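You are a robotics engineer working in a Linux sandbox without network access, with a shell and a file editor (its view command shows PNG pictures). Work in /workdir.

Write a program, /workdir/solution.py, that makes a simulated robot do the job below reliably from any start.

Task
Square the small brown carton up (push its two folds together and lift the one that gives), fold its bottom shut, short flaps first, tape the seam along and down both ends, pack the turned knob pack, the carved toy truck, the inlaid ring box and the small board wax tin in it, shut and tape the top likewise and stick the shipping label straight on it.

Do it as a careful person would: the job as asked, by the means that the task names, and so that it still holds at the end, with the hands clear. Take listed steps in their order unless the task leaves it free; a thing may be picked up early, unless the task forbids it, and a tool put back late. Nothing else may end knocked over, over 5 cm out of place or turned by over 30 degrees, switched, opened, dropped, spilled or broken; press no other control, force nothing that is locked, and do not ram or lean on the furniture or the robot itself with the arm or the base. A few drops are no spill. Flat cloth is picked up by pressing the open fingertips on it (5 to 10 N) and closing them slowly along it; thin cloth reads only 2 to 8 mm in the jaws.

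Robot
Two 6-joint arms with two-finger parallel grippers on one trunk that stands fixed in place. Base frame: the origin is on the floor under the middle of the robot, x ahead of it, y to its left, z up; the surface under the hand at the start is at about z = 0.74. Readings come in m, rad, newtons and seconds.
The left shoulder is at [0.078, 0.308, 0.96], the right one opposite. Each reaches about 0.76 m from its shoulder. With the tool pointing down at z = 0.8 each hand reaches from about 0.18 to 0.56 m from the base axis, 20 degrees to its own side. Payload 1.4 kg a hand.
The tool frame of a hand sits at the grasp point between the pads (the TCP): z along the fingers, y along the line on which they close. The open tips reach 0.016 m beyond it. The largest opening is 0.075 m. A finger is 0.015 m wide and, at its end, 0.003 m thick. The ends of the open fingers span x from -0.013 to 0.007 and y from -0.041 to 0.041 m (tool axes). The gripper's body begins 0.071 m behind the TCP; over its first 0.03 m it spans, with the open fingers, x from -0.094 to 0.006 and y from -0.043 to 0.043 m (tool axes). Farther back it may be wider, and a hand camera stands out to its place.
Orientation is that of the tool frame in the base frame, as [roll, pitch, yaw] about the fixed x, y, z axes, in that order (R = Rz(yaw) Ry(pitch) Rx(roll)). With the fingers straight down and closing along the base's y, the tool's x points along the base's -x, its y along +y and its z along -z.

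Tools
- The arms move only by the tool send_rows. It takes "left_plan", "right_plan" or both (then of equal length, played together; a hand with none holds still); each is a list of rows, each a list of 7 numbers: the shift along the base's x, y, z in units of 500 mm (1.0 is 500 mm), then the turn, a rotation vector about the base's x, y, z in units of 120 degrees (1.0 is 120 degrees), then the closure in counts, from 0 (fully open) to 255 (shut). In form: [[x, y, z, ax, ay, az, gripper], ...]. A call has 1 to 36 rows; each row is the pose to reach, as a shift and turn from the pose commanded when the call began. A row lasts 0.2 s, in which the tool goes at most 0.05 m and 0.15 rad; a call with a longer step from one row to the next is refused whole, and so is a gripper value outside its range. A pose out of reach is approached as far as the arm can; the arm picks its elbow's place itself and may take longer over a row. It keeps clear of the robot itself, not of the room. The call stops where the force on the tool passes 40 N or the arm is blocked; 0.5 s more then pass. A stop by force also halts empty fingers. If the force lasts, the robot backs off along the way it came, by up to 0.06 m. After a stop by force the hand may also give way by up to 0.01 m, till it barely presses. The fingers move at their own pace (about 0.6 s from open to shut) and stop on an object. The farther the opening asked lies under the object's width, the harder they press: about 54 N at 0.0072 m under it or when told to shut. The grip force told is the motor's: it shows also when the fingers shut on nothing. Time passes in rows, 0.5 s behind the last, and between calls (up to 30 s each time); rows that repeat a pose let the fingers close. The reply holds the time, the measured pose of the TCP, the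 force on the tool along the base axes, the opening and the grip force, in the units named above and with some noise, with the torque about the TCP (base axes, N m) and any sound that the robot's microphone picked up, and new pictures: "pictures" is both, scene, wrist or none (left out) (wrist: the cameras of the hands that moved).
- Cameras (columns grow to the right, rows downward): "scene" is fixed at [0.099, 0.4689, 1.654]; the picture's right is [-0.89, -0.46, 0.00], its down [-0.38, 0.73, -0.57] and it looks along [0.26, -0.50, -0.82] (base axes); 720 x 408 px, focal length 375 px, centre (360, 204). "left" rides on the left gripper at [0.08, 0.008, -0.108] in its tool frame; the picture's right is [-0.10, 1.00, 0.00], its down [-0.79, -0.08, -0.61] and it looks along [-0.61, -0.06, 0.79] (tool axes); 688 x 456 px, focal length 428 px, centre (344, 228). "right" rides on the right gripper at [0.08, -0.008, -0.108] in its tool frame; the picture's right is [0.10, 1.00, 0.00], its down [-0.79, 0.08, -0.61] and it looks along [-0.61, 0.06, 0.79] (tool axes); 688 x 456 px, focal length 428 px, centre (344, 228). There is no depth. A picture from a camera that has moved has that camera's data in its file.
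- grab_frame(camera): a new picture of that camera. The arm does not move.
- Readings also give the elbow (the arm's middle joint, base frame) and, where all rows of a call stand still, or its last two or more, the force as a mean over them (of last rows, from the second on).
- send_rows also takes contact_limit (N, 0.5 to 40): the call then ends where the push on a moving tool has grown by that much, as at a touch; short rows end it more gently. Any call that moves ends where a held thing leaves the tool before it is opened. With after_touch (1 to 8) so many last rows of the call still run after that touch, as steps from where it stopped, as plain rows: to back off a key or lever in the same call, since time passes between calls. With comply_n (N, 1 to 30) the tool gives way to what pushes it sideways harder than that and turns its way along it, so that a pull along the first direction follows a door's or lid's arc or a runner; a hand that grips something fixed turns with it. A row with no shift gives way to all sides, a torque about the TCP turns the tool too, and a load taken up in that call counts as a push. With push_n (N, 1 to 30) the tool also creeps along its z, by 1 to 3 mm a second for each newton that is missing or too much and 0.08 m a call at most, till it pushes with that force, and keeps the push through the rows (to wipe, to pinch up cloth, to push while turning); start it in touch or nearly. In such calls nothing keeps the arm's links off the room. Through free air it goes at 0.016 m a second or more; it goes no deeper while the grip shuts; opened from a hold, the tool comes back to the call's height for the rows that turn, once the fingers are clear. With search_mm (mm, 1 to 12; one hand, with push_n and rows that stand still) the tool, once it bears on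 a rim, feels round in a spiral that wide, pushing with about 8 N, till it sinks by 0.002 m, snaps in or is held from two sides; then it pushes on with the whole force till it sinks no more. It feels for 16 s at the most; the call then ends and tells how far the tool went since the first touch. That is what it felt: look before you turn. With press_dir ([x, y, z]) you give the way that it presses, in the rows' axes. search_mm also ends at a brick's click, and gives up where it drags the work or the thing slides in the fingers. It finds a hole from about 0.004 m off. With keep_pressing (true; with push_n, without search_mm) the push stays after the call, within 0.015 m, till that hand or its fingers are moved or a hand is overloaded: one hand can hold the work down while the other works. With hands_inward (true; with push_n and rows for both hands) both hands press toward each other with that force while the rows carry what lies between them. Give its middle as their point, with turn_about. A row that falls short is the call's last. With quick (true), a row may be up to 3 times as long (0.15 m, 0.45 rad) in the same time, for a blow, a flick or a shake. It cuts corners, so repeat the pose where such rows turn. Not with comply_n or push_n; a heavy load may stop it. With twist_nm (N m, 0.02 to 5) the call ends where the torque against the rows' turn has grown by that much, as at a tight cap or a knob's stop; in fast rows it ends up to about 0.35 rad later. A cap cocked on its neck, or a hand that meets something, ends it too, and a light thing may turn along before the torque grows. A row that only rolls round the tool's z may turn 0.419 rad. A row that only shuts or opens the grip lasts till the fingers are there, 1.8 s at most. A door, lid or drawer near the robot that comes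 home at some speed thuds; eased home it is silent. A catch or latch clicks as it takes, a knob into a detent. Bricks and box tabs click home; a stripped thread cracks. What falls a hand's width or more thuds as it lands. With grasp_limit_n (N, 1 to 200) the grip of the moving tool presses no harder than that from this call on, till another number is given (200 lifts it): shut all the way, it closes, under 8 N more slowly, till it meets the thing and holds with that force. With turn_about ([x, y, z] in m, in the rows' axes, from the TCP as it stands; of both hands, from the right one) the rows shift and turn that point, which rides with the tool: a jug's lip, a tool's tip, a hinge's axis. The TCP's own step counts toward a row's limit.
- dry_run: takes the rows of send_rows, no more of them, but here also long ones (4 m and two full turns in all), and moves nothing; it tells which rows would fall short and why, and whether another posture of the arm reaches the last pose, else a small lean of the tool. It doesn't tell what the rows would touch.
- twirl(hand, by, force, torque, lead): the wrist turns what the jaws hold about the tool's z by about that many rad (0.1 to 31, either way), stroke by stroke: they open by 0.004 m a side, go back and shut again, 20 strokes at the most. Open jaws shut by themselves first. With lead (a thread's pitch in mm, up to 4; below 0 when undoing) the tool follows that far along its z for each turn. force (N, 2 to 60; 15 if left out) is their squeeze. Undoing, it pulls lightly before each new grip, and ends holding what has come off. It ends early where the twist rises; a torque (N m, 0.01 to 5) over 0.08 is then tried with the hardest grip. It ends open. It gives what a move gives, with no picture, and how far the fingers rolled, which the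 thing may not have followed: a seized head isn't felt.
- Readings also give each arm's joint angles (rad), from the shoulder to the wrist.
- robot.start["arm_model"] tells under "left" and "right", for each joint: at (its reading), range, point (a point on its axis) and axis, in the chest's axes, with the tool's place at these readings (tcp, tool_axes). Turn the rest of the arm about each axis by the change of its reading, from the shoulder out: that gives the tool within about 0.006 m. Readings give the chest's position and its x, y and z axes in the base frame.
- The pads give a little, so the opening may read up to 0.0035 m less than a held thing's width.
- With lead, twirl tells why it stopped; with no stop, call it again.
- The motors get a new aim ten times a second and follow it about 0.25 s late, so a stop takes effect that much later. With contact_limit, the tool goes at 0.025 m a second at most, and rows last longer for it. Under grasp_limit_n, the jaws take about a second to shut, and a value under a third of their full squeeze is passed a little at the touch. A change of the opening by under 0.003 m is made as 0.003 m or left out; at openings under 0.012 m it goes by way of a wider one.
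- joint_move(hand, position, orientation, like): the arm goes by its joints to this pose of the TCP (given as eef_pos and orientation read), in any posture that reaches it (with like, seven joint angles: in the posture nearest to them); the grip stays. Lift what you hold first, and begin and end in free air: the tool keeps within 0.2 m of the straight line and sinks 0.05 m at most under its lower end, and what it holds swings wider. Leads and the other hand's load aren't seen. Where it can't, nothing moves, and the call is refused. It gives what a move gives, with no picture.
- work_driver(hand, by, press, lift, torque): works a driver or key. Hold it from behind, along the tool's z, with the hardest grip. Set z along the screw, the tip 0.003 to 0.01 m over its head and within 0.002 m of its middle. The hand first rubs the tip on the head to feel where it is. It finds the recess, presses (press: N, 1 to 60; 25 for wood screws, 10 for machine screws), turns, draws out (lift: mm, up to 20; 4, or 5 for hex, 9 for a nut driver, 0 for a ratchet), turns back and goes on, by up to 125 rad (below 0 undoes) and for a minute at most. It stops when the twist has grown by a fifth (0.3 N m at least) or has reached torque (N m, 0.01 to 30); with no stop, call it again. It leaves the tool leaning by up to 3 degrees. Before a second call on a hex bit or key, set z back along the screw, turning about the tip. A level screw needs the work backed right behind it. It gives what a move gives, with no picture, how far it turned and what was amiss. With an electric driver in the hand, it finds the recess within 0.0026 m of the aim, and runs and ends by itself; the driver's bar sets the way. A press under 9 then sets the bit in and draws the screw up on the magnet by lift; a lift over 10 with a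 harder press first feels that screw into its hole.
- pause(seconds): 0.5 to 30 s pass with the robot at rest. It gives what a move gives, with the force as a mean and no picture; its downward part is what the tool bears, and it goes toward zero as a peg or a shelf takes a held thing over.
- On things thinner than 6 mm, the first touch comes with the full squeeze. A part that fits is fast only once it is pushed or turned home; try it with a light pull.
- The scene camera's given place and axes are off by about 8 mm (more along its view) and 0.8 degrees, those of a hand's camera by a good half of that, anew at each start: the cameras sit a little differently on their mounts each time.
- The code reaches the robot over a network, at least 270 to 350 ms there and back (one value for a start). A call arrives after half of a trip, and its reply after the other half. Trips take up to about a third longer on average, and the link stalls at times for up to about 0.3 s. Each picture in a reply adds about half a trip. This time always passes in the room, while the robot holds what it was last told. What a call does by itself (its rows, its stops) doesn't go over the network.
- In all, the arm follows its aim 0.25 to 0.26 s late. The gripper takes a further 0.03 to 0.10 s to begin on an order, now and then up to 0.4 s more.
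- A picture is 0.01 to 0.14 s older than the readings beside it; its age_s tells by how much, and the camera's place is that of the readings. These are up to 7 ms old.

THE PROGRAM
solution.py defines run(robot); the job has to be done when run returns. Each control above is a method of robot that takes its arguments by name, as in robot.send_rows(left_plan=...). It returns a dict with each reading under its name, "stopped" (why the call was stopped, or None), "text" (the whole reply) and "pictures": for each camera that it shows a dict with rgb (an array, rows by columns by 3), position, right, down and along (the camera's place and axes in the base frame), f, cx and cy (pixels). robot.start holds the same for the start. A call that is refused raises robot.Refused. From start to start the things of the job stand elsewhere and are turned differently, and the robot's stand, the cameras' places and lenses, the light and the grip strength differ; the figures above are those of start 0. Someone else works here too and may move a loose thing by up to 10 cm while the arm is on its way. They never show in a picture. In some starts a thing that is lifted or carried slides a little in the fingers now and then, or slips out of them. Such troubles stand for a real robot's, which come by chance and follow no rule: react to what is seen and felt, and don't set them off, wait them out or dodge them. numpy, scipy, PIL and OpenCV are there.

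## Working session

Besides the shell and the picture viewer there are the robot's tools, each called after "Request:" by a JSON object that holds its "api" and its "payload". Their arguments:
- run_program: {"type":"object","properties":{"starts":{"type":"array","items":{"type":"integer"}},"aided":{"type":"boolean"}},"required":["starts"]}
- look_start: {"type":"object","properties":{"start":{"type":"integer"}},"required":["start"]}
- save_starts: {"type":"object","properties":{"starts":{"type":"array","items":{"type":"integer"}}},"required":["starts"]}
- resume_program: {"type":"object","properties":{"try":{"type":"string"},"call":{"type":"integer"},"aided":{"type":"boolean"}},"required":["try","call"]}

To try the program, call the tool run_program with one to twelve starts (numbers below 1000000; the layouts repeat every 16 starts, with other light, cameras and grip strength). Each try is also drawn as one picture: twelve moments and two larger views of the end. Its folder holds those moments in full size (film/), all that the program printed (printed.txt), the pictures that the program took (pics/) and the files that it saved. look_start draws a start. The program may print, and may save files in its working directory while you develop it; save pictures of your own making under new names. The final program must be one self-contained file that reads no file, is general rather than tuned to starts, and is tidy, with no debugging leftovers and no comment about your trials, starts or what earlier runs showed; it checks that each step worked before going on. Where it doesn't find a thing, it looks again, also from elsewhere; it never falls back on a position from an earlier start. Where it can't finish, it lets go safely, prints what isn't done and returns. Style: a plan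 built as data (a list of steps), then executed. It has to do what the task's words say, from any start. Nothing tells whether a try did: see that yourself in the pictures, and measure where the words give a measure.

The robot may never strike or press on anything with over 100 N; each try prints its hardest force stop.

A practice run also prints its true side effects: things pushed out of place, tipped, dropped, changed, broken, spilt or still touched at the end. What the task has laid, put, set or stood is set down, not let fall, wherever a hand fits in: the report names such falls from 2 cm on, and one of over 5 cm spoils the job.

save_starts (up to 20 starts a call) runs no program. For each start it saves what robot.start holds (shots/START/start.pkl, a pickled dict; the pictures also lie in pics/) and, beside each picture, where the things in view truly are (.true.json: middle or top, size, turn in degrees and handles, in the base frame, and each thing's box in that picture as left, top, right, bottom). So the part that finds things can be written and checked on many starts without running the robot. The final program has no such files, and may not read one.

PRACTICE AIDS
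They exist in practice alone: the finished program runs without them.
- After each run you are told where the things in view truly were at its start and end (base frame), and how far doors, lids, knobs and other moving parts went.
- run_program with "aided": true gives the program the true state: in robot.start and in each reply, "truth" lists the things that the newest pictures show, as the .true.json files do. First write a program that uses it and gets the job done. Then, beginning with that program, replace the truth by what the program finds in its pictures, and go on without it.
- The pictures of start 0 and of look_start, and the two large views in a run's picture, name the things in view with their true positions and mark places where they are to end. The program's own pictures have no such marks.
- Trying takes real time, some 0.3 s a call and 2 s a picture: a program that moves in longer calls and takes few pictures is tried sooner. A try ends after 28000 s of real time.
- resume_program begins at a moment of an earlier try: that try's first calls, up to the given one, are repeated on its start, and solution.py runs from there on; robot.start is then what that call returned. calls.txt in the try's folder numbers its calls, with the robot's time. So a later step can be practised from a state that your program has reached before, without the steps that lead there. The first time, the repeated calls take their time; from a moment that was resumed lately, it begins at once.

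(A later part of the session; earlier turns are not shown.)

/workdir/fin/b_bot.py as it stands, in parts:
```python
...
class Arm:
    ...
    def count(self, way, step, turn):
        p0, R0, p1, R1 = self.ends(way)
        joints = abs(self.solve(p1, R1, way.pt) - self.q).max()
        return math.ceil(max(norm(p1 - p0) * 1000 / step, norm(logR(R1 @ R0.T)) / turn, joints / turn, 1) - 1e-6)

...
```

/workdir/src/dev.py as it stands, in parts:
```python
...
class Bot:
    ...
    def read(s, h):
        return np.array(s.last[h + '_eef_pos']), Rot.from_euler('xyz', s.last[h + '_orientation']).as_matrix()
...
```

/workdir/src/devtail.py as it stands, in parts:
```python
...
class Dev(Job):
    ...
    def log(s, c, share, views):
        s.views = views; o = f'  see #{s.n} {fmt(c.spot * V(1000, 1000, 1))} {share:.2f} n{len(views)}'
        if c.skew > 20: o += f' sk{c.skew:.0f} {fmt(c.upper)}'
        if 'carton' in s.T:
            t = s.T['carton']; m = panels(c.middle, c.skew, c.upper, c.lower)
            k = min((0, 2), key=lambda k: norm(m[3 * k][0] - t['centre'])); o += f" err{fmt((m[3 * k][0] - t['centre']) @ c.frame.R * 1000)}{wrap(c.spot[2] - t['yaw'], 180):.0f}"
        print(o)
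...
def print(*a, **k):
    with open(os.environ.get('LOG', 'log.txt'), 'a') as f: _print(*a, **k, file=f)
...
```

```bash
cd /workdir; cat fin/g_job.py fin/z_plan.py
```

```text
# ---------------------------------------------------------------- the job's state

REST = {'left': Way(V(0.26, 0.40, 0.99), tool(25, 10), pt=ZERO), 'right': Way(V(0.26, -0.44, 0.99), tool(-30, 10), pt=ZERO)}
CAMERA_AT = {hand: V(0.08, 0.008 * SIDE[hand], -0.108) for hand in HANDS}


def camera_axes(hand):
    """A hand camera's right, down and along in the tool frame, as columns."""
    along, down = unit((-0.61, -0.06 * SIDE[hand], 0.79)), V(-0.79, -0.08 * SIDE[hand], -0.61)
    right = unit(np.cross(down, along))
    return np.c_[right, np.cross(along, right), along]


def watching(hand, eye, target, roll):
    """The waypoint that puts a hand's camera at eye, with target above the fingers in its picture."""
    along = unit(target - eye); down = rotv(along * rad(roll)) @ unit(np.cross(along, np.cross(V(1, 0, 0), along)))
    R = np.c_[np.cross(down, along), down, along] @ Rx(-13) @ camera_axes(hand).T
    return Way(eye, R, 75, pt=CAMERA_AT[hand])


class Job(Bot):
    """The robot, its cameras and what it knows of the table."""

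    def __init__(self, robot):
        super().__init__(robot)
        self.carton, self.spots = None, {}      # spots: x, y and yaw of each thing that stands on the table
        self.doubts = []                        # other states that the carton may be in, until it has been seen
        self.layout, self.gun_home = None, None
        self.missed = []                        # the hands and waypoints of grasps that came to nothing
        self.holding = {}                       # by hand: the thing in it, the grip, and the spot that it was taken from

    def boxes(self, *without):
        """What stands on the table, as boxes."""
        things = [box for name, spot in self.spots.items() if name not in without for box in shape(name, spot)]
        return things + [box for carton in (self.carton, *self.doubts) if 'carton' not in without for box in carton.boxes()]

    def room(self, *without): return Room(self.boxes(*without), self.near, {hand: arm.offset for hand, arm in self.arms.items()}, self.missed)

    def expect(self, carton, *otherwise):
        """Notes the state that the carton is about to be brought into. It may stay as it is, or end otherwise."""
        self.carton, self.doubts = carton, [self.carton, *otherwise]

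    def rest(self, *hands, boxes=None):
        """Takes hands to their resting places; where the way of one is barred, the other one first."""
        def back(hand):
            if norm(self.arms[hand].goal(ZERO).p - REST[hand].p) > 0.03: self.travel(hand, REST[hand], boxes or self.boxes())

        for hand in hands or HANDS:
            try:
                back(hand)
            except NoWay:
                back(OTHER[hand])
                back(hand)

    def hold(self, kind, room=None, **given):
        """The best hold of a kind for the carton as it is, sought also from the choices that the layout has made."""
        tried = []
        for start in [(), *(hold.choices for _, hold in self.layout.holds() if type(hold) is kind)]:
            tried.append(kind.suited(room or self.room('carton'), start, **{'carton': self.carton, **given}))
            if tried[-1].left_over < 1: break
        best = min(tried, key=lambda hold: hold.left_over)
        self.log_hold(best)
        return best

    def withdraw(self, ways, **options):
        """Moves the hands towards their waypoints as far as they reach with ease."""
        for hand, way in ways.items():
            arm, own_room = self.arms[hand], self.own_room(hand)
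            for p in np.linspace(way.p, arm.goal(way.pt).p, 9):
                ways[hand] = way.but(p=p)
                q, margin = ways[hand].solve(hand)
                if min(margin + 0.03, *to_limits(q - arm.offset)) > 0.04 and own_room(q) > min(0.003, own_room(arm.q) - 0.002): break
        return self.move(ways, **{'step': 18, **options})

    def freedom(self, hand, way):
        """How far an arm at a waypoint would be from the other arm."""
        arm, other = self.arms[hand], self.arms[OTHER[hand]]
        return apart(*balls(hand, way.solve(hand)[0] - arm.offset), *balls(other.hand, other.q - other.offset))

    def go(self, hand, way, boxes=None, **options):
        """Takes a hand to a waypoint, the other one making way where it has to."""
        if self.freedom(hand, way) > 0.005:
            with contextlib.suppress(NoWay): return self.travel(hand, way, boxes or self.boxes(), **options)
        self.rest(OTHER[hand])
        self.travel(hand, way, boxes or self.boxes(), **options)

    def gather(self, ways):
        """Takes the hands to their waypoints, first the one whose place is the freer, or else the other one."""
        order = sorted(ways, key=lambda hand: -self.freedom(hand, ways[hand]))
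        try:
            self.go(order[0], ways[order[0]])
            for hand in order[1:]: self.travel(hand, ways[hand], self.boxes())
        except NoWay:
            self.rest()
            for hand in order[::-1]: self.travel(hand, ways[hand], self.boxes())
        self.settle(*ways)

    def viewpoints(self, hand, targets, boxes, reach, sides):
        """One viewpoint on each target, in postures that differ as much as they can, in a short order.

        sides gives for the first targets from about which way they are to be seen.
        """
        points, own_room, chosen = hand_points(0.075), self.own_room(hand), []
        for target, side in itertools.zip_longest(targets, sides):
            fine = []
            for spread in np.linspace(0.1, 0.5, 600 if side is None else 2000):
                slant = unit(V(*self.rng.normal(size=2) * 0.55, 1) if side is None else unit(side) + self.rng.normal(size=3) * spread)
                way = watching(hand, target + slant * self.rng.uniform(*reach), target, self.rng.uniform(-180, 180))
                q, margin = way.solve(hand)
                ordinary = slant[2] > 0.6 and abs(q[4] - math.pi / 2) < 0.9 and margin > 0.2 and chain(hand, q)[2][3:, 0].min() > 0.14
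                if ordinary and own_room(q) > 0.02 and clearance(hand, q, points, boxes) > 0.035:
                    unlike = [norm((q - c) * V(1.5, 1.5, 1.5, 1, 1, 0.6)) for c, _ in chosen] or [-norm(q - self.arms[hand].q)]
                    fine.append((min(unlike), q, way))
                    if len(fine) == (25 if side is None else 6): break
            if fine: chosen.append(max(fine, key=lambda f: f[0])[1:])
        q = self.arms[hand].q
        while chosen:
            q, way = chosen.pop(int(np.argmin([abs(c - q).max() for c, _ in chosen])))
            yield way

    def tour(self, hand, targets, boxes, reach=(0.27, 0.42), sides=()):
        """Takes a hand's picture of each target that it can get a view of."""
        for way in self.viewpoints(hand, targets, boxes, reach, sides):
            try: self.travel(hand, way, boxes)
            except Trouble: continue
            yield self.eyes.look(hand)

    def spot_of(self, name, views, near=None, witnesses=1):
        """Where at least so many of the views show a thing, or None. What has a colour like its own is left out of them."""
        alike = ('carton', 'leaflet', 'gun', 'toy truck', 'ring box') if name in ('toy truck', 'ring box') else ()
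        spot, seen = locate(name, views, self.boxes(name, *{'carton', *self.spots} - {*alike}), near)
        return spot if len({patch.view for patch in seen}) >= witnesses else None

    def note(self, name, spot):
        """Keeps a thing's new spot, at the one of its like turns that is nearest to the old; gives how far it moved."""
        old = self.spots[name]
        self.spots[name] = V(*spot[:2], old[2] + wrap(spot[2] - old[2], SYMMETRY[name]))
        return norm(spot[:2] - old[:2])

    def find(self, name):
        """Looks for a thing that is not where it was, ever wider about that place."""
        self.rest()
        last, views = on_table(*self.spots[name]), [self.eyes.look('scene')]
        hand = 'left' if last.origin[1] > -0.1 else 'right'
        for spread in (30, 80, 150):
            views += self.tour(hand, [last(*self.rng.normal(size=2) * spread) for _ in range(2)], self.boxes() + UNEXPLORED[:1])
            spot = self.spot_of(name, views)
            if spot is not None: return self.note(name, spot)
            hand = OTHER[hand] if abs(last.origin[1]) < 0.25 else hand
        raise Trouble(f'the {name} is not to be seen')

    def see_label(self, spot, boxes):
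        """Looks closely at the label on its feeder. Gives its exact spot, or None where it is not there, and the views."""
        for reach in ((0.23, 0.3), (0.3, 0.4), (0.4, 0.5)):
            views = list(self.tour('left', [on_table(*spot)(0, -10, LABEL_HEIGHT)] * 2, boxes, reach))
            if views: break
        else:
            return None, []
        spot, share = fit_label(views, spot, (14, 8, 4))
        self.log_text(f'label {fmt(spot * V(1000, 1000, 1))} {share:.2f}')
        return spot if share > 0.45 else None, views

    def see_carton(self, *hands):
        """Looks at the carton from the scene camera and with the hands, and brings its state up to date. Gives the views."""
        views = []
        for _ in range(3):
            for hand in hands or HANDS:
                middle, sides = corners(self.carton.boxes()[::3]).mean((0, 1)), [self.carton.frame.along(0, SIDE[hand], 1.1)]
                views += self.tour(hand, [middle] * 2, self.boxes(), (0.33, 0.45), () if self.carton.lying else sides)
            views.append(self.eyes.look('scene'))
            carton, share = seen_carton(views, (self.carton, *self.doubts))
            self.log(carton, share, views)
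            if share > 0.5:
                self.carton, self.doubts = carton, []
                return views
            self.rest(*hands)
        raise Trouble('the carton is not to be seen as it should be')


UNEXPLORED = [(V(0.5, 0, TABLE), LEVEL, V(0.4, 1, 0.09)), (V(0.86, -0.3, TABLE), LEVEL, V(0.3, 0.4, 0.4)),
              (V(0.4, 0.9, 1), LEVEL, V(1, 0.33, 1)), (V(0.4, -1, 1), LEVEL, V(1, 0.28, 1))]
OVERVIEW = {'left': [(0.27, 0.2), (0.5, 0.25), (0.52, 0.05)], 'right': [(0.45, -0.5), (0.64, -0.3), (0.24, -0.35)]}
CARTON_MARKS = {'left': [(-70, -70), (-70, 70), (-40, 0), (0, -60), (0, 60), (-70, 0)],
                'right': [(-50, -70), (-50, 70), (200, -70), (200, 70), (75, 0), (150, 0)]}


def survey(job):
    """Looks at the table from many postures, and calibrates arms and cameras on the flat carton."""
    first = [job.eyes.refresh(View(camera, job.robot.start['pictures'][camera], job.arms)) for camera in ('scene', 'right')]
    job.rest(boxes=UNEXPLORED)
    views = [job.eyes.look('scene')]
    spot = flat_carton(first + views)
    for hand in ('right', 'left'):
        views += job.tour(hand, [V(x, y, TABLE) for x, y in OVERVIEW[hand]], UNEXPLORED, (0.36, 0.48))
        if spot is None: spot = flat_carton(views)
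        if spot is None: raise Trouble('the flat carton is not to be seen')
        views += job.tour(hand, [on_table(*spot)(*mark) for mark in CARTON_MARKS[hand]], UNEXPLORED)
        job.rest(hand, boxes=UNEXPLORED)
    job.carton, share = job.eyes.calibrate(views, spot, (50, 45, 30, 18, 10, 6))
    job.log(job.carton, share, views)
    if share < 0.5: raise Trouble('the pictures of the flat carton do not agree')
    job.near, job.sides = table_edges(views)
    for name in ('feeder', 'leaflet', 'gun', *GOODS):
        hand = 'right' if name in ('leaflet', 'gun') else 'left'
        for witnesses in (2, 2, 2, 1):
            if name == 'feeder':
                spot, close = job.see_label(feeder(views, job.near, job.sides[1]), UNEXPLORED)
                views += close
            else:
                spot = leaflet(views, job.boxes()) if name == 'leaflet' else job.spot_of(name, views, None, witnesses)
            if spot is not None: break
            views += job.tour(hand, [V(x, y, TABLE) + job.rng.normal(size=3) * V(0.06, 0.06, 0) for x, y in OVERVIEW[hand]], UNEXPLORED)
        else:
            raise Trouble(f'the {name} is not to be seen')
        job.spots[name] = spot
    job.gun_home = job.spots['gun']
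    job.rest()

# ---------------------------------------------------------------- the plan

def sealing(end):
    return [(f'fold the short {end} flaps', fold_short),
            (f'fold the long {end} flaps', fold_long),
            (f'tape the {end}', tape)]


PLAN = [('look the table over', survey),
        ('choose where to work', arrange),
        ('square the carton up', square),
        ('stand it bottom up', stand_up),
        *sealing('bottom'),
        ('lay it on its side', lay_down),
        ('stand it on its bottom', stand_up),
        *[(f'pack the {name}', pack, name) for name in GOODS],
        *sealing('top'),
        ('make way to the label', make_way_to_label),
        ('stick the label on', label),
        ('press the label down', press_label),
        ('put the tape gun back', return_gun),
        ('take the hands clear', Job.rest)]
TRIES = 5


def let_go(job):
    """Draws both hands back from the work, and sets down what they hold."""
    for hand, arm in job.arms.items():
        arm.relax()
        if 1 < arm.gap < 10: job.move({hand: Way(gap=30)}, hold=2)
    job.withdraw({hand: arm.goal().back(0 if arm.holds() else 25, 45) for hand, arm in job.arms.items()}, step=10)
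    for hand, arm in job.arms.items():
        if arm.holds(): set_down(job, hand)
    if job.layout: job.rest()


def succeeds(job, step, *args):
    try:
        step(job, *args)
    except (Trouble, job.robot.Refused) as trouble:
        job.trouble = str(trouble)
        job.log_text(f'TROUBLE #{job.n} {step.__name__}: {trouble}')
        return False
    return True


def work(job, step, *args):
    """Does a step of the plan. After trouble it lets go, looks at the carton afresh and tries again."""
    for _ in range(TRIES):
        if not job.doubts and succeeds(job, step, *args): return True
        succeeds(job, let_go)
        if job.layout: succeeds(job, Job.see_carton)
    return False


def run(robot):
    job = Job(robot)
    for k, (what, *step) in enumerate(PLAN):
        if not work(job, *step):
            print(f'Could not {what}: {job.trouble}. Not done:', '; '.join(later for later, *_ in PLAN[k:]))
            return
    print('The carton is packed, taped and labelled.')
```

```bash
cd /workdir; cat fin/b_bot.py; cat fin/d_see.py | head -150
```

```text
# ---------------------------------------------------------------- moving

class Way:
    """A waypoint: the tool point pt at p, the tool turned to R, the fingers gap mm open, exerting the force F at pt.

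    None keeps what is. With joints, the way there is straight in joint angles rather than in space.
    """

    def __init__(self, p=None, R=None, gap=None, F=ZERO, pt=TIP, joints=False):
        self.p, self.R, self.gap, self.F, self.pt, self.joints = p, R, gap, V(*F), pt, joints

    def but(self, **changes):
        other = copy.copy(self); vars(other).update(changes)
        return other

    def back(self, mm, up=0):
        """The same, drawn back along the tool and raised, without force."""
        return self.but(p=self.p + (UP * up - self.R[:, 2] * mm) / 1000, F=ZERO)

    def solve(self, hand): return ik(hand, self.p - self.R @ self.pt, self.R)


def joint_way(hand, q, gap=None): return Way(*fk(hand, q), gap, pt=ZERO, joints=True)


class Arm:
    """One arm: where it is meant to be, and the aim that puts it there in spite of soft joints and friction."""
    adrift = False                      # whether the robot's command may differ from the one last sent

    def __init__(self, hand, reply):
        self.hand = hand
        self.offset = np.zeros(6)       # true joint angles less the readings
        self.take(reply); self.reset(); self.release()
        self.opening = 75 if self.gap > 70 else 0

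    def take(self, reply):
        self.read = V(*reply[self.hand + '_eef_pos']), Rotation.from_euler('xyz', reply[self.hand + '_orientation']).as_matrix()
        self.q_read = ik(self.hand, *self.read)[0]
        self.gap = reply[self.hand + '_finger_gap'] * 1000

    def relax(self):
        """Takes the place where the arm is for its goal."""
        self.q = self.q_read + self.offset
        self.slip, self.trim, self.push = np.zeros((3, 6))

    def reset(self):
        self.sent = self.read
        self.relax()

    def release(self):
        self.load = None                # where a held weight acts, in the tool frame, and that weight
        self.held = np.zeros((0, 3))    # points on a held thing, in the tool frame

    def holds(self): return self.load is not None and self.gap > 10

    def pose(self, pt=TIP):
        p, R = fk(self.hand, self.q_read + self.offset)
        return p + R @ pt, R

    def goal(self, pt=TIP):
        p, R = fk(self.hand, self.q)
        return Way(p + R @ pt, R, pt=pt)

    def give(self, q, pt, F): return jacobian(self.hand, q, pt).T @ F / STIFF

    def exerts(self, pt=TIP):
        """The force that the hand exerts at pt, from how far the joints trail their aim."""
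        q = self.q_read + self.offset
        trail = ik(self.hand, *self.sent)[0] - self.q_read - self.slip * DRAG
        if self.load: trail -= self.give(q, self.load[0], UP * self.load[1])
        return np.linalg.lstsq(jacobian(self.hand, q, pt).T / (STIFF * DRAG)[:, None], trail / DRAG, rcond=None)[0]

    def solve(self, p, R, pt):
        q = ik(self.hand, p - R @ pt, R)[0]
        if norm(fk(self.hand, q)[0] + R @ pt - p) > 1e-4 or to_limits(q - self.offset).min() < -0.03:
            raise Trouble(f'the {self.hand} arm cannot reach {np.round(p, 3)}')
        return q

    def ends(self, way):
        now = self.goal(way.pt)
        return now.p, now.R, now.p if way.p is None else way.p, now.R if way.R is None else way.R

    def count(self, way, step, turn):
        p0, R0, p1, R1 = self.ends(way)
        joints = abs(self.solve(p1, R1, way.pt) - self.q).max()
        return math.ceil(max(norm(p1 - p0) * 1000 / step, norm(logR(R1 @ R0.T)) / turn, joints / turn, 1) - 1e-6)

    def rows(self, way, n):
        p0, R0, p1, R1 = self.ends(way); turn = logR(R1 @ R0.T)
        q0, q1 = self.q, self.solve(p1, R1, way.pt)
        push0, push1 = self.push, self.give(q1, way.pt, way.F)
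        if way.gap is not None: self.opening = way.gap
        rows = []
        for k in np.arange(1, n + 1) / n:
            q = q0 + (q1 - q0) * k if way.joints else self.solve(p0 + (p1 - p0) * k, rotv(turn * k) @ R0, way.pt)
            self.slip = np.clip(self.slip + (q - self.q) / 0.003, -1, 1)
            self.trim = self.trim * np.exp(-abs(q - self.q) / 0.015)
            self.q, self.push = q, push0 + (push1 - push0) * k
            aim = q - self.offset + self.slip * DRAG + self.push + self.trim
            if self.load: aim += self.give(q, self.load[0], UP * self.load[1])
            rows.append((*fk(self.hand, np.clip(aim, Q_LOW + 0.008, Q_HIGH - 0.008)), counts(self.opening)))
        return rows


def clearance(hand, q, points, boxes):
    """How far an arm, with these points in its tool frame, stays from the table and the boxes."""
    p, R = fk(hand, q); P = p + points @ R.T
    return min(P[:, 2].min() - TABLE, distance(P, boxes).min(), arm_room(hand, q, boxes).min())


class Bot:
    """Both arms, and the calls that move them."""

    def __init__(self, robot):
        self.robot, self.reply = robot, robot.start
        self.arms = {hand: Arm(hand, robot.start) for hand in HANDS}
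        self.left, self.right = self.arms.values()
        self.rng, self.heard, self.stopped = np.random.default_rng(0), '', None
        self.near, self.sides = 0.35, (-0.6, 0.3)       # the table's near edge (x), and its right and left edges (y)

    def call(self, name, **args):
        self.reply = getattr(self.robot, name)(**args)
        if 'left_eef_pos' in self.reply:
            for arm in self.arms.values(): arm.take(self.reply)
        self.heard += ''.join(line for line in self.reply.get('text', '').splitlines() if line.startswith('heard'))
        return self.reply

    def realign(self):
        """Rows are relative, so an arm is told its pose anew after a stop, or where its rows have fallen short."""
        for arm in filter(lambda arm: arm.adrift, self.arms.values()):
            with contextlib.suppress(self.robot.Refused):
                self.call('joint_move', hand=arm.hand, position=arm.sent[0].tolist(), like=list(self.reply[arm.hand + '_joint angles']),
                          orientation=Rotation.from_matrix(arm.sent[1]).as_euler('xyz').tolist())
                arm.adrift = False

    def own_room(self, hand):
        """A function of an arm's posture: how far the robot reckons it to be from its body and from the other arm."""
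        other = balls(OTHER[hand], ik(OTHER[hand], *self.arms[OTHER[hand]].sent)[0])

        def room(q):
            X, r = balls(hand, q - self.arms[hand].offset)
            return min(leeway(hand, X, r), apart(X, r, *other))
        return room

    def spare(self, ways):
        """How far the robot would reckon the arms to be apart, were they sent to these waypoints."""
        sent = {hand: copy.copy(arm).rows(ways[hand], 1)[0][:2] if hand in ways else arm.sent for hand, arm in self.arms.items()}
        return apart(*(part for hand in HANDS for part in balls(hand, ik(hand, *sent[hand])[0])))

    def move(self, ways, step=30, turn=0.12, hold=0, **options):
        """Plays each hand's waypoints together, in rows of step mm. False where the robot stopped them."""
        ways = {self.arms[h]: w if isinstance(w, list) else [w] for h, w in ways.items()}
        rows, before = {a: [] for a in ways}, {a: dict(vars(a)) for a in ways}
        try:
            for k in range(max(map(len, ways.values()))):
                now = {a: w[k] for a, w in ways.items() if k < len(w)}
                n = max(a.count(w, step, turn) for a, w in now.items())
                for a in ways: rows[a] += a.rows(now[a], n) if a in now else rows[a][-1:] * n
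        except Trouble:
            for a in ways: vars(a).update(before[a])
            raise
        short = [{a: (*a.sent, 0) for a in ways}]
        for row in zip(*rows.values()):
            pairs = {a: (p0, R0, p - p0, logR(R @ R0.T), grip) for (a, (p0, R0, _)), (p, R, grip) in zip(short[-1].items(), row)}
            n = math.ceil(max(max(norm(d) / 0.048, norm(t) / 0.145, 0.001) for _, _, d, t, _ in pairs.values()))
            short += [{a: (p + d * j / n, rotv(t * j / n) @ R, grip) for a, (p, R, d, t, grip) in pairs.items()} for j in range(1, n + 1)]
        short = short[1:] + short[-1:] * hold
        for k in range(0, len(short), 36):
            part = short[k:k + 36]
            plans = {a.hand + '_plan': [[*map(float, (p - a.sent[0]) / 0.5), *map(float, logR(R @ a.sent[1].T) / rad(120)), grip]
                                        for p, R, grip in (row[a] for row in part)] for a in ways}
            self.call('send_rows', **plans, **options)
            self.stopped = self.reply['stopped']
            if self.stopped or 'out of reach' in self.reply['text']:
                for a in self.arms.values() if self.stopped else ways:
                    a.reset(); a.adrift = True
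                    if f'({a.hand} hand): the held thing left' in str(self.stopped): a.release()
                self.realign()
                return False
            for a in ways: a.sent = part[-1][a][:2]
        return True

    def play(self, ways, **options):
        """Like move, where the work cannot go on after a stop."""
        if not self.move(ways, **options) and self.stopped: raise Trouble(self.stopped.split(';')[0])

    def settle(self, *hands, within=1.5, tries=2):
        """Takes out what is left between goal and readings, in free air."""
        for _ in range(tries):
            off = [a for a in map(self.arms.get, hands) if norm(a.pose()[0] - a.goal().p) > within / 1000]
            if not off: return
            for a in off:
                miss = a.q - a.q_read - a.offset
                miss *= abs(miss) > 0.002
                slip = np.where(miss == 0, a.slip, np.sign(miss))
                a.trim, a.slip = a.trim + miss * (0.5 + 0.5 * (slip * a.slip > 0.5)), slip
            self.move({a.hand: Way() for a in off}, hold=1)

    def route(self, hand, goal, gap, boxes, wanted):
        """Joint postures that lead a hand to the posture goal, clear of the boxes and of the other arm.

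        What the hand holds stays over the table.
        """
        arm, own_room = self.arms[hand], self.own_room(hand)
        points = np.vstack([hand_points(gap / 1000), hand_points(arm.gap / 1000)[:len(FINGER)], arm.held])
        ends = [(fk(hand, q), V(clearance(hand, q, points, boxes) - 0.004, own_room(q) - 0.002)) for q in (arm.q, goal)]

        def free(q):
            p = fk(hand, q)[0]
            need = np.min([(wanted, wanted - 0.015)] + [have + 0.15 * norm(p - p0) for (p0, _), have in ends], 0)
            over_table = not arm.load or p[0] > min(max(self.near + 0.06, 0.26), *(p0[0] - 0.01 for (p0, _), _ in ends))
            return over_table and own_room(q) > need[1] and clearance(hand, q, points, boxes) > need[0]

        def open_between(a, b): return all(map(free, np.linspace(a, b, int(abs(b - a).max() / 0.045) + 3)[1:-1]))

        def shortened(path):
            k = next(k for k in range(len(path) - 1, 0, -1) if k == 1 or open_between(path[0], path[k]))
            return [path[k]] + (shortened(path[k:]) if k + 1 < len(path) else [])

        def guesses(k):
            """Postures about k from the ends of the way, or that far above it."""
            (p, R), _ = ends[self.rng.integers(2)]
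            q, margin = ik(hand, p + (UP - R[:, 2] * self.rng.uniform() + self.rng.normal(size=3) * 0.5) * k, rotv(self.rng.normal(size=3) * k * 2) @ R)
            yield arm.q + (goal - arm.q) * np.clip(self.rng.uniform(-0.3, 1.3), 0, 1) + V(0, -2.2, self.rng.uniform(-1, 1), 0, 0, 0) * k
            if margin > 0.08: yield from (q, q + (goal - arm.q) * self.rng.uniform(-0.6, 0.6) * (self.rng.random(6) < 0.5))

        if open_between(arm.q, goal): return [goal]
        trees = [[arm.q]], [[goal]]     # the free paths from each end
        for spread in np.linspace(0.02, 0.3, 300):
            for q in guesses(spread * self.rng.uniform(0.3, 1.5)):
                if to_limits(q - arm.offset).min() < 0.06 or not free(q): continue
                reached = []
                for paths in trees:
                    nearest = sorted(paths, key=lambda path: norm((path[-1] - q) * V(1, 1, 1, 0.6, 0.6, 0.4)))[:2]
                    path = next((path for path in nearest if open_between(path[-1], q)), None)
                    if path: paths.append(path + [q]); reached.append(path)
                if len(reached) == 2: return shortened(reached[0] + [q] + reached[1][::-1])
        raise NoWay(f'the {hand} hand finds no free way')

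    def lowest_route(self, hand, *demands):
        """A route; with a thing in the hand, the one of several on which that goes the shortest and lowest way."""
        arm, paths = self.arms[hand], [self.route(hand, *demands)]

        def exposure(path):
            postures = np.vstack([np.linspace(a, b, 5) for a, b in zip([arm.q, *path], path)])
            P = np.array([p + R @ arm.load[0] for p, R in (fk(hand, q) for q in postures)])
            return (P[1:, 2] - TABLE) ** 2 @ norm(np.diff(P, axis=0), axis=1)

        if not arm.load or len(paths[0]) == 1: return paths[0]
        with contextlib.suppress(NoWay):
            while len(paths) < 10: paths.append(self.route(hand, *demands))
        return min(paths, key=exposure)

    def travel(self, hand, way, boxes, turn=0.13):
        """Takes a hand through free air to a waypoint, or as near to it as the robot lets it."""
        arm = self.arms[hand]; gap = arm.opening if way.gap is None else way.gap
        options = {} if arm.load else {'grasp_limit_n': FULL_SQUEEZE}
        for wanted in (0.025, 0.04, 0.055):
            path = self.lowest_route(hand, arm.solve(way.p, way.R, way.pt), gap, boxes, wanted)
            if self.move({hand: [joint_way(hand, q, gap) for q in path]}, step=45, turn=turn, hold=1, **options): return self.realign()
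            if self.stopped: break
            if norm(arm.pose(way.pt)[0] - way.p) < 0.015: return
        raise Trouble(f'the {hand} hand was stopped on its way')
# ---------------------------------------------------------------- seeing

HUES = {    # range of hue in degrees, range of colour strength, and least brightness
    'card': (50, 74, 0.2, 0.6, 0.4), 'tan': (50, 88, 0.14, 0.62, 0.3), 'brown': (18, 48, 0.24, 1.2, 0.06),
    'red': (-14, 18, 0.4, 3, 0.06), 'green': (120, 178, 0.18, 3, 0.06), 'blue': (200, 265, 0.25, 3, 0.06)}


def whiteness(rgb):
    """The colour of the table in a picture: that of its bluest part."""
    pixels = rgb[::3, ::3].reshape(-1, 3).astype(float)
    white = np.median(pixels[pixels[:, 2] >= np.percentile(pixels[:, 2], 85)], 0) + 2
    return white / white.max()


def grown(mask, pixels): return cv2.dilate(mask.astype('uint8'), np.ones((2 * pixels + 1,) * 2, 'uint8')) > 0


class View:
    """A picture, with the place of its camera and the arms as they were read."""

    def __init__(self, camera, picture, arms):
        self.camera, self.rgb, self.f = camera, picture['rgb'], picture['f']
        self.centre = V(picture['cx'] - 0.5, picture['cy'] - 0.5)
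        u, _, vt = np.linalg.svd(np.array([picture['right'], picture['down'], picture['along']]).T)
        self.told = self.p, self.R = V(*picture['position']), u @ vt
        self.arms = {hand: (arm.q_read, arm.gap / 1000) for hand, arm in arms.items()}

    def place(self, mount, offsets):
        """Corrects the camera's place by the error of its mount and by the arms' joint offsets."""
        p, R = self.told; R = R @ rotv(mount[3:]); p = p + R @ mount[:3]
        self.offsets = offsets
        if self.camera in HANDS:
            q = self.arms[self.camera][0]
            (p0, R0), (p1, R1) = fk(self.camera, q), fk(self.camera, q + offsets[self.camera])
            p, R = p1 + R1 @ R0.T @ (p - p0), R1 @ R0.T @ R
        self.p, self.R = p, R

    def develop(self, white):
        """Works out brightness, hue and colour strength against the table's colour, and what the robot hides."""
        rgb = (cv2.GaussianBlur(self.rgb.astype('float32'), (0, 0), 0.7) + 2) / white.astype('float32')
        self.hidden = self.robot_mask()
        rgb /= np.percentile(rgb.max(2)[~self.hidden], 88)
        red, green, blue = np.moveaxis(rgb + 0.01, 2, 0)
        a, b = np.log(red / green), np.log(green / blue)
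        self.light, self.strength, self.hue = rgb.max(2), np.hypot(a, b), (np.degrees(np.arctan2(b, a)) + 60) % 360 - 60
        self.brown = np.clip((red - blue) / (red + green + blue + 0.05) / 0.16, 0, 1)

    def px(self, X):
        v = (np.asarray(X) - self.p) @ self.R
        return v[..., :2] / np.maximum(v[..., 2:], 0.01) * self.f + self.centre

    def ray(self, uv):
        uv = (np.asarray(uv, float) - self.centre) / self.f
        return np.concatenate([uv, np.ones_like(uv[..., :1])], -1) @ self.R.T

    def on_level(self, uv, z):
        d = self.ray(uv)
        return self.p + d * ((z - self.p[2]) / np.minimum(d[..., 2:], -0.01))

    def cover(self, *clouds):
        """The pixels within the outlines of clouds of points."""
        mask = np.zeros(self.rgb.shape[:2], 'uint8')
        for X in clouds:
            X = X[(X - self.p) @ self.R[:, 2] > 0.02]
            if len(X) > 2: cv2.fillConvexPoly(mask, cv2.convexHull(np.clip(self.px(X), -2e4, 2e4).astype('int32')), 1)
        return mask > 0

    def robot_mask(self):
        clouds, own = [skin([SHELF], 0.05), skin([(V(-0.06, 0, 1.3), LEVEL, V(0.04, 0.04, 0.45))], 0.05)], []
        for hand, (q, gap) in self.arms.items():
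            p, R, P, _ = chain(hand, q + self.offsets[hand])
            fingers = [p + finger_points(gap, side) @ R.T for side in (-1, 1)]
            if hand == self.camera:
                own = fingers
                continue
            motor = links(hand, q + self.offsets[hand])[0][-1]
            limbs = [(P[0] - UP * 0.11, P[1], 0.05), (P[1], P[2], 0.045), (P[2], P[3], 0.05), (P[3], P[4], 0.045), (P[4], motor, 0.04)]
            clouds += [np.vstack([c + BALL * r for c in np.linspace(a, b, 4)]) for a, b, r in limbs]
            clouds += [p + part @ R.T for part in (PALM[:84], PALM[84:88], PALM[88:])] + fingers
        mask = grown(self.cover(*clouds), 4) | grown(self.cover(*own), 12)
        mask[380:] |= bool(own)
        return mask

    def colour(self, name):
        low, high, weak, strong, dark = HUES[name]
        return (self.hue > low) & (self.hue < high) & (self.strength > weak) & (self.strength < strong) & (self.light > dark)

    def sample(self, field, uv, outside=np.nan):
        uv = uv.astype('float32')
        return cv2.remap(field.astype('float32'), uv[..., 0], uv[..., 1], cv2.INTER_LINEAR, borderValue=outside)

    def card(self):
        """How brown each pixel is; unknown where the robot or a coloured thing is seen."""
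        other = (self.strength > 0.25) & (self.light > 0.15) & ((self.hue < 40) | (self.hue > 110) | (self.strength > 0.75))
        return np.where(self.hidden | other, np.nan, self.brown).astype('float32')


def ray_hits(origin, rays, boxes):
    """Whether each ray meets one of the boxes."""
    hit = np.zeros(len(rays), bool)
    for c, A, h in boxes:
        start, d = (origin - c) @ A, rays @ A + 1e-12
        a, b = (-h - start) / d, (h - start) / d
        enter = np.minimum(a, b).max(1)
        hit |= (enter < np.maximum(a, b).min(1)) & (enter > 0)
    return hit


def on_edges(C, marks):
    """The points that marks (box, corner, corner, share of the way) stand for among the corners C."""
    box, i, j = marks[:, :3].astype(int).T
    return C[box, i] * (1 - marks[:, 3:]) + C[box, j] * marks[:, 3:]


def outline(view, boxes, gap=0.008):
    """Marks on the boxes' common outline in a view, and the outward normals there."""
    C = corners(boxes)
    marks = np.array([(b, i, j, (k + 0.5) / n) for b in range(len(C)) for i, j in EDGES
                      for n in [int(norm(C[b, i] - C[b, j]) / gap)] for k in range(n)])
    X = on_edges(C, marks); uv = view.px(X)
    d = view.px(on_edges(C, marks + V(0, 0, 0, 0.01))) - uv
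    n = d[:, ::-1] * V(1, -1) / (norm(d, axis=1)[:, None] + 1e-9)
    a, b, far_a, far_b = (ray_hits(view.p, view.ray(uv + n * k), boxes) for k in (0.15, -0.15, 4, -4))
    good = (a != b) & (far_a == a) & (far_b == b) & ((X - view.p) @ view.R[:, 2] > 0.03)
    n[a] *= -1
    return marks[good], n[good]


def seek(view, field, uv, n, reach, width=3):
    """How far along n the field steps down from 1 to 0, whether it does, and whether it is known there."""
    k = np.arange(-reach - width, reach + width + 1); m = 2 * reach + 1
    profile = view.sample(field, uv[:, None] + n[:, None] * k[:, None])
    drop = sum(profile[:, width - j:width - j + m] - profile[:, width + j:width + j + m] for j in range(1, width + 1)) / width
    known = np.isfinite(drop[:, reach]); drop = np.nan_to_num(drop, nan=-1)
    i = np.argmax(drop - 0.3 * np.abs(k[width:-width]) / reach, 1).clip(1, m - 2)
    a, b, c = (drop[np.arange(len(uv)), i + j] for j in (-1, 0, 1))
    return i - reach + np.clip(0.5 * (c - a) / np.maximum(2 * b - a - c, 1e-3), -1, 1), (b > 0.45) & (np.minimum(a, c) > 0), known


def softened(misses):
    """Misses made smaller the larger they are, so that a few wild ones do not lead a fit."""
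    return np.sign(misses) * np.sqrt(np.log1p(np.square(misses)))


def fit_outline(views, build, x, spread, reaches, more=lambda x: [], field=View.card, likely=None):
    """Fits x so that the boxes build(x) lie on the outline of a field of the views, x staying within about spread
    of where it is likely.

    Gives x, and the share of the visible outline that then fits.
    """
```

```bash
cd /workdir; python3 - <<'E'
import glob,re
rows=[]
for f in sorted(glob.glob('runs/9[5-9]_*/log.txt')+glob.glob('runs/10[0-3]_*/log.txt')):
    L=open(f).read().split('\n')
    for i,l in enumerate(L):
        if l.startswith('  Taping'):
            out=[];on=False
            for m in L[i+1:i+40]:
                if m.startswith('  tape') or 'TROUBLE' in m: break
                r=re.search(r' r\[(-?\d+) (-?\d+) (-?\d+)\]',m)
                h=re.search(r'heard: (.*)',m)
                hs=''.join(w.strip()[0].upper() for w in h.group(1).split(',')) if h else ''
                if r and abs(int(r.group(2)))<30 and int(r.group(3))<240: out.append((int(r.group(1)),int(r.group(3)),hs))
                elif hs: out.append((0,0,hs))
            if len(out)<8: continue
            near=''.join(h or '-' for x,z,h in out if x>100); mid=''.join(h for x,z,h in out if -105<x<=100); far=' '.join(h or '-' for x,z,h in out if x<=-105)
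            w=l.split()
            rows.append((float(w[1]),float(w[2]),f[5:17],near,mid,far))
rows.sort(key=lambda r:-r[0]-r[1]/10)
print(len(rows))
for r in rows[:34]: print(*r)
print('odd:')
for r in rows[34:]:
    if 'S' in r[3]+r[4] or not r[3][:2].count('R') or not re.search(r'R\S* \S*S',r[5]): print(*r)
E
sed -n 1,75p fin/f_holds.py
```

```text
83
84.0 44.55 103_start115 ----- RRRRR - R - S - -
84.0 42.91 103_start99/ RR--R- RRRRR R R RSR S - -
84.0 42.11 102_start77/ RSR-R---- RRRRR R R RSR S - -
84.0 41.56 101_start72/ RRR--- RRRRRR - R R S -
84.0 41.47 103_start102 RRR---R RRRRR - R R S - -
84.0 41.35 101_start60/ RRR--R RRRRR - R R S - -
84.0 40.92 102_start76/ RRR--- RRRRR R R R S - -
84.0 40.87 101_start72/ RSRSRR--- RRRRRR - SR R SRS - -
84.0 40.87 103_start102 RR---R RRRR - R R S - -
84.0 40.67 102_start74/ RR--R RRRRRR - R R SRSRS - -
84.0 40.5 100_start50/ RRR--R RRRRR R R R S - -
84.0 40.45 102_start63/ RRR--R RRRRR R R RSR S - -
84.0 40.21 101_start58/ RR--R RRRRRR - R R SRSRS - -
84.0 40.18 102_start88/ RRR--R RRRRRR - R R SRSRS - -
84.0 40.08 102_start76/ RR---R S - R R SRS - -
84.0 40.07 102_start76/ RR--R RRRRRR - R R SRSRS - -
84.0 40.06 101_start58/ RRR---- RRRRR - R R S - -
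83.0 44.38 101_start61/ RSRR---- RRRRR - R R S - -
83.0 43.47 101_start67/ RR--R RRRRRR R R R SRSRS - -
83.0 42.16 103_start103 RRR--- RRRRR - R RSR S - -
83.0 41.97 100_start45/ RRR--R RRRRR SR R RSR S - -
83.0 41.85 102_start77/ RSRR---R RRRR S R RSR S - -
83.0 41.75 103_start107 RRR--R- RRRRR - R R S - -
83.0 41.65 103_start96/ RRR--R RRRRR - R R S - -
83.0 41.4 101_start62/ RRR---R RRRR - R - S - -
83.0 41.3 100_start56/ RRR---- RRRRRR - R R S -
83.0 41.21 101_start70/ -R-R---R RRRRR R R R S -
83.0 41.17 100_start54/ RRR---R RRRRR R R R S - -
83.0 41.06 101_start70/ RSRR---R RRRRR - R R SRS - -
83.0 40.96 100_start57/ RRR--R RRRRR - R R S - -
83.0 40.91 101_start64/ RRR---R RRRRR R R R S - -
83.0 40.9 103_start107 RR---- RRRRRR - R R S - -
83.0 40.83 102_start91/ RR---- RRRRR - R R SRSRS - -
83.0 40.81 103_start99/ RR---- RRRRRRR - R R S - -
odd:
83.0 40.0 102_start73/ RR--- RRRS - R R S - -
83.0 39.98 100_start52/ RSRR--- RRRRRR R R R SRSRS - -
82.0 40.21 100_start47/ -------  - - - - - - - -

# ---------------------------------------------------------------- how the hands stand to the work

def lack(have, want, unit_of_lack):
    """By how much values fall short of what is wanted, as one number."""
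    return norm(np.maximum(want - np.asarray(have), 0)) / unit_of_lack


class Room:
    """What a piece of work has to keep clear of: boxes, the table's near edge, the robot with its arms' joint offsets,
    and grasps that were missed."""

    def __init__(self, boxes, near, offsets, missed=()): self.boxes, self.near, self.offsets, self.missed = boxes, near, offsets, missed
    def keeps(self, points, mm): return lack(distance(points, [*self.boxes, OVERHANG]), mm / 1000, 0.006)
    def bears(self, points, mm): return lack(np.asarray(points)[..., 0], self.near + mm / 1000, 0.005)

    def strain(self, ways, work=(), mm=7):
        """What stands against the hands being at these waypoints, with the boxes of the work about them."""
        strain, arms = [], []
        for hand, way in ways.items():
            q, margin = way.solve(hand)
            give = jacobian(hand, q, way.pt).T @ way.F / STIFF
            aims = q - self.offsets[hand] + np.outer((0, 1) if way.F.any() else 0, give)
            arms.append([balls(hand, aim) for aim in aims])
            points = hand_points(way.gap / 1000)
            P = way.p + (points[points[:, 2] < -0.01] - way.pt) @ way.R.T
            strain += [lack(np.r_[margin - 0.02, to_limits(aims).min(0)], 0.14, 0.05), lack(-abs(give), -0.14, 0.02),
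                       lack(min(leeway(hand, *arm) for arm in arms[-1]), 0.011, 0.004), lack(arms[-1][0][0][3:5, 0], 0.07, 0.015),
                       lack(P[:, 2], TABLE + 0.008, 0.004), self.keeps(P, 15), lack(distance(P, work), mm / 1000, 0.004),
                       lack(arm_room(hand, q, [*self.boxes, *work]), 0.015, 0.005)]
        return strain + [lack([apart(*a[k], *b[k]) for k in (0, -1)], 0.011, 0.005) for a, b in itertools.combinations(arms, 2)]


class Sweep(Room):
    """Gathers the points near the table that a piece of work passes through."""

    def __init__(self, *holds):
        super().__init__([], 0, dict.fromkeys(HANDS, 0))
        self.points = np.zeros((0, 3))
        for hold in holds: hold.strains(self)

    def keeps(self, points, mm):
        self.points = np.vstack([self.points, points[points[:, 2] < TABLE + 0.09]])
        return 0


class Hold:
    """The hands' waypoints for one piece of work. CHOICES is what is free in them: a likely value and a spread each."""
    CHOICES = {}

    def __init__(self, x, **given):
        vars(self).update(zip(self.CHOICES, x), choices=x, **given)

    @classmethod
    def suited(cls, room, start=(), **given):
        """The choices that strain the arms least; .left_over tells what strain remains."""
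        likely, spread = np.array(list(cls.CHOICES.values()), float).T
        first = (np.r_[start, likely[len(start):]] - likely) / spread + 0.3
        fit = least_squares(lambda u: np.r_[cls(likely + u * spread, **given).strains(room), 0.5 * u], first, max_nfev=25, ftol=0.005)
        hold = cls(likely + fit.x * spread, **given)
        hold.left_over = fit.fun[:-len(likely)].max()
        return hold


class Dragging(Hold):
    """Both fingertips press on the flat carton and slide it towards the spot goal, 40 degrees at a time."""
    CHOICES = dict(way_x=(0, 0.04), way_y=(0, 0.04), way_yaw=(0, 12), left_x=(-30, 40), left_y=(20, 40), left_tilt=(18, 6), left_roll=(0, 30),
                   right_x=(140, 40), right_y=(-20, 40), right_tilt=(8, 8), right_roll=(0, 30))
    MIDDLE, HALF = 75, V(160, 97)       # the x of what is pressed on, and its usable half sizes
    PRESS, PULL = 7, 2.8                # N
    LOST = V(0.004, 0.004, 3)           # by how much the carton usually falls short of a stroke

    @property
    def part(self): return 1 / math.ceil(abs(self.goal[2] - self.carton.spot[2]) / 40 + 0.01)
```

```bash
cd /workdir; cat src/devtail.py | cut -c1-220; cat tools/b.sh; cat tools/L.py | cut -c1-200
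```

```text
# ======== dev
import os, pickle, resource, sys, time
def fmt(v, k=0): return '[' + ' '.join(f'{x:.{k}f}' for x in v) + ']'
def _slim(v):
    w = copy.copy(v)
    for k in ('light', 'strength', 'hue', 'brown', 'hidden'): vars(w).pop(k, None)
    return w
FOLDS = True
class Dev(Job):
    n = 0; T = {}; trace = False; shots = []; gaps = []
    def call(s, name, **a):
        r = Job.call(s, name, **a); s.n += 1
        if r.get('truth'): s.T = {**s.T, **{t['name'].replace('small brown ', ''): t for t in r['truth']}}
        if r.get('stopped') or 'out of reach' in r.get('text', ''): print(f'  #{s.n} NOTE', str(r['stopped'])[:90], [l[:120] for l in r['text'].split('\n') if 'reach' in l])
        s.sounds = [l for l in r.get('text', '').split('\n') if l.startswith('heard')]
        if s.sounds and not s.trace: print(f'  #{s.n}', *s.sounds)
        s.gaps = s.gaps + [f'{a.gap:.1f}' for a in s.arms.values() if a.opening == 0 and a.gap < 1 and a.hand == 'left']
        if name == 'joint_move': print(f'  #{s.n} realigned', a['hand'])
        return r
    def move(s, ways, **k):
        ok = Job.move(s, ways, **k)
        if s.trace and not any(w.joints for ws in ways.values() for w in (ws if isinstance(ws, list) else [ws])): s.say({h: (w[-1] if isinstance(w, list) else w).pt for h, w in ways.items()})
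        return ok
    def log(s, c, share, views):
        s.views = views; o = f'  see #{s.n} {fmt(c.spot * V(1000, 1000, 1))} {share:.2f} n{len(views)}'
        if c.skew > 20: o += f' sk{c.skew:.0f} {fmt(c.upper)}'
        if 'carton' in s.T:
            t = s.T['carton']; m = panels(c.middle, c.skew, c.upper, c.lower)
            k = min((0, 2), key=lambda k: norm(m[3 * k][0] - t['centre'])); o += f" err{fmt((m[3 * k][0] - t['centre']) @ c.frame.R * 1000)}{wrap(c.spot[2] - t['yaw'], 180):.0f}"
        print(o)
    def log_layout(s, plans): a = s.layout; print('  layout', *[fmt(x * [1000, 1000, 1]) for x in (a.flat, a.standing, a.tipping, a.laid)], fmt([p.left_over for p in plans], 1))
    def log_hold(s, h): print(' ', type(h).__name__, ' '.join(f'{getattr(h, n):.{0 if abs(c[1]) > 1 else 2}f}' for n, c in h.CHOICES.items()), f'| {h.left_over:.1f}')
    def log_choice(s, name, b):
        t = f'  {name[:4]} #{s.n} {b[0]:.1f} ' + (f'{b[1][0]}{deg(math.acos(-b[2].R[2, 2])):.0f}' + fmt(s.spots[name] * V(1000, 1000, 1)) + fmt(b[3] * V(1000, 1000, 1)) if len(b) > 1 else '')
        if t != getattr(s, 'said', ''): print(t)
        s.said = t
    def log_fold(s, a, f, k):
        if FOLDS: print(' ', fmt(a), fmt(f, 1), fmt(k), *[f"{t['now']:.0f}" for n, t in sorted(s.T.items()) if 'now' in t and 'flap' in n and 8 < t['now'] and abs(t['now'] - 90) > .35], end=';')
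    def log_away(s, a, m): print(f'a{a}/{m * 1000:.0f}' if a or m < 0.009 else '', end='')
    def log_text(s, t): 'by_right' in t or 'direct' in t or print(' ', t)
    def shot(s, im):
        s.shots = s.shots + [cv2.resize(np.ascontiguousarray(im), (344, 228), interpolation=cv2.INTER_AREA)]
        rows = [np.hstack((s.shots + [s.shots[0] * 0] * 3)[k:k + 4]) for k in range(0, len(s.shots), 4)]; cv2.imwrite('peek.png', np.vstack(rows)[..., ::-1])
    def log_tape(s, c, views):
        print('  tape', fmt(c, 2), s.state()); at = s.carton.frame; e = 113.5
        u, y = np.meshgrid(np.arange(-200, 201, 1.), np.arange(-75, 76, 1.)); X = at.origin + np.stack([np.clip(u, -e, e), y, s.carton.rim + BOARD - np.maximum(abs(u) - e, 0)], -1) @ at.R.T / 1000
        N = np.stack([np.sign(u) * (abs(u) > e), 0 * u, 1. * (abs(u) <= e)], -1) @ at.R.T; out = np.zeros((*u.shape, 3))
        for m in (u < -e, abs(u) <= e, u > e):
            def worth(v): d = v.p - X[m]; return np.nan_to_num(laid_on(v, v.light * 0 + 1, X) [m] * (d * N[m]).sum(-1) / norm(d, axis=-1)).mean()
            v = max(views, key=worth); uv = v.px(X).astype('float32'); im = cv2.remap(v.rgb, uv[..., 0], uv[..., 1], cv2.INTER_LINEAR)[m].astype(float)
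            out[m] = im * 150 / np.percentile(im.max(1), 60).clip(10)
        for k in range(0, 81, 20): out[:8, [int(200 + e + k), int(200 - e - k)]] = 255
        s.shot(out.clip(0, 255).astype('uint8'))
    def log_hang(s, x, share, views, boxes):
        t = s.T.get('shipping label'); print('  hang', fmt(x, 1), f'{share:.2f}', t and wrap(t['yaw'] + 90 - s.T['carton']['yaw'], 180))
        for v in views:
            im = v.rgb.copy(); cv2.polylines(im, [cv2.convexHull(v.px(corners(boxes)[0]).astype('int32'))], True, (255, 0, 255)); s.shot(im)
    def say(s, pts):
        o = f'#{s.n}'; at = s.carton.frame
        for h, pt in pts.items():
            a = s.arms[h]; o += f" {h[0]}{fmt(at.local(a.pose(pt)[0]))} F{fmt(a.exerts(pt) @ at.R)}" + (f' g{a.gap:.0f}' if 0.5 < a.gap < 73 else '')
        now = s.state(); print(o, now if now != getattr(s, 'was', '') else '', *s.sounds); s.was = now
    def state(s):
        T = s.T
        o = ' '.join(f"{''.join(w[0] for w in n.split()[1:-1])}{'W' if 'wall' in n else ''}={t['now']:.0f}" for n, t in sorted(T.items()) if 'now' in t and abs(t['now']) >= 1.5 and n not in ('carton back wall', 'carton r
        if 'carton' in T: o += f" c{fmt(V(*T['carton']['centre']) * 1000)}{T['carton']['yaw']:.0f}/{T['carton']['tilt']}"
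        return o
def _enc(o):
    if isinstance(o, (Arm, Eyes, Carton, Frame, Way, View, Hold)): return ('@', type(o).__name__, {k: _enc(v) for k, v in vars(_slim(o) if isinstance(o, View) else o).items() if k != 'bot'})
    if isinstance(o, dict): return {k: _enc(v) for k, v in o.items()}
    if isinstance(o, (list, tuple)): return type(o)(map(_enc, o))
    return o
def _dec(o):
    if isinstance(o, tuple) and len(o) == 3 and isinstance(o[0], str) and o[0] == '@':
        x = object.__new__(globals()[o[1]]); vars(x).update(_dec(o[2])); return x
    if isinstance(o, dict): return {k: _dec(v) for k, v in o.items()}
    if isinstance(o, (list, tuple)): return type(o)(map(_dec, o))
    return o
def save_state(job, path, views=False):
    pickle.dump(_enc({k: v for k, v in vars(job).items() if k not in ('robot', 'reply', 'left', 'right', 'trace', 'shots') and (views or k != 'views')}), open(path, 'wb'))
def load_state(path, robot=None):
    job = Dev(robot) if robot else object.__new__(Dev)
    vars(job).update(_dec(pickle.load(open(path, 'rb')))); job.eyes.bot = job; job.left, job.right = job.arms['left'], job.arms['right']
    job.heard = ''; job.stopped = None; vars(job).setdefault('holding', {}); vars(job).setdefault('doubts', []); vars(job).setdefault('missed', [])
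    if job.layout and hasattr(job.layout, '8 lean'):
        L = job.layout; old = {'5': '8', '6': '9', '7': '5', '8': '6', '9': '7'}
        job.layout = Arrangement([getattr(L, old.get(n[0], n[0]) + n[1:], c[0]) for n, c in Arrangement.CHOICES.items()], known={})
    if robot:
        for a in job.arms.values(): a.take(robot.start)
    return job
_print, _t0 = print, time.time()
def print(*a, **k):
    with open(os.environ.get('LOG', 'log.txt'), 'a') as f: _print(*a, **k, file=f)
if os.getcwd() == '/workdir' and os.path.basename(sys.argv[0]) != 'solution.py' and 'TOOLS' in globals(): print = _print
def run(robot):
    import traceback
    job = load_state(f'/workdir/runs/{RESUME}/s{FIRST}.pkl', robot) if RESUME else Dev(robot)
    for k, (what, *step) in enumerate(PLAN):
        if not FIRST <= k <= LAST: continue
        job.trace = k in TRACE; t = time.process_time()
        try: ok = work(job, *step)
        except Exception: ok = False; job.trouble = traceback.format_exc()[-700:]
        if not ok:
            print(f'FAILED {k} {what} #{job.n}:', job.trouble); _print(f'FAILED {k} {what} #{job.n}:', job.trouble); save_state(job, 'fail.pkl', True); return
        if k in (5, 17, 18): print('  gaps', {g: job.gaps.count(g) for g in sorted(set(job.gaps))})
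        job.gaps = []
        save_state(job, f's{k + 1}.pkl', True); vars(job).pop('views', None)
        print(f'{k} {what} #{job.n} cpu{time.process_time() - t:.0f} real{time.time() - _t0:.0f} m{resource.getrusage(0).ru_maxrss // 1024}', job.state() if job.trace else '')
    _print('done')
#!/bin/bash
# b.sh FIRST LAST TRACE [resume run] [extra file]
cd /workdir; cat fin/*.py src/devtail.py $5 > solution.py; echo "FIRST, LAST, TRACE, RESUME = $1, $2, [$3], '$4'" >> solution.py; python3 -m py_compile solution.py
import glob,sys,os
TOOLS=1;sys.path.insert(0,'/workdir/tools')
exec(''.join(open(f).read() for f in sorted(glob.glob('/workdir/fin/*.py'))+['/workdir/src/devtail.py']))
def save(ims,cols,scale=1,name='a'):
    ims=[cv2.resize(np.ascontiguousarray(i),None,fx=scale,fy=scale,interpolation=cv2.INTER_AREA) for i in ims];h=max(i.shape[0] for i in ims);w=max(i.shape[1] for i in ims)
    S=np.zeros((h*-(-len(ims)//cols),w*cols,3),'uint8')
    for k,i in enumerate(ims):S[k//cols*h:k//cols*h+i.shape[0],k%cols*w:k%cols*w+i.shape[1]]=i
    cv2.imwrite(f'/workdir/pics/{name}.png',S[...,::-1])
def drawn(v,boxes,im=None,col=(255,0,255)):
    im=v.rgb.copy() if im is None else im;m,n=outline(v,boxes,0.004)
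    if len(m):
        for u in v.px(on_edges(corners(boxes),m)):
            x,y=np.round(u).astype(int)
            if 0<=y<im.shape[0] and 0<=x<im.shape[1]:im[y,x]=col
    return im
def views_of(run,job,first=0,last=1e9):
    """Views rebuilt from a run's pictures (the other arm is taken to be at rest)."""
    import json,types
    out=[];ref={}
    for f in sorted(glob.glob(f'/workdir/runs/{run}/pics/*.png'),key=lambda f:int(os.path.basename(f).split('_')[0])):
        if not first<=int(os.path.basename(f).split('_')[0])<=last: continue
        j=json.load(open(f[:-4]+'.json'));cam=f[:-4].split('_')[-1];j['rgb']=cv2.imread(f)[...,::-1].copy()
        arms={h:types.SimpleNamespace(q_read=REST[h].solve(h)[0],gap=75) for h in HANDS};v=View(cam,j,arms)
        if cam in HANDS:
            R=v.R@camera_axes(cam).T;v.arms[cam]=(ik(cam,v.p-R@CAMERA_AT[cam],R)[0],0.075)
        out.append(job.eyes.refresh(v))
    return out
```

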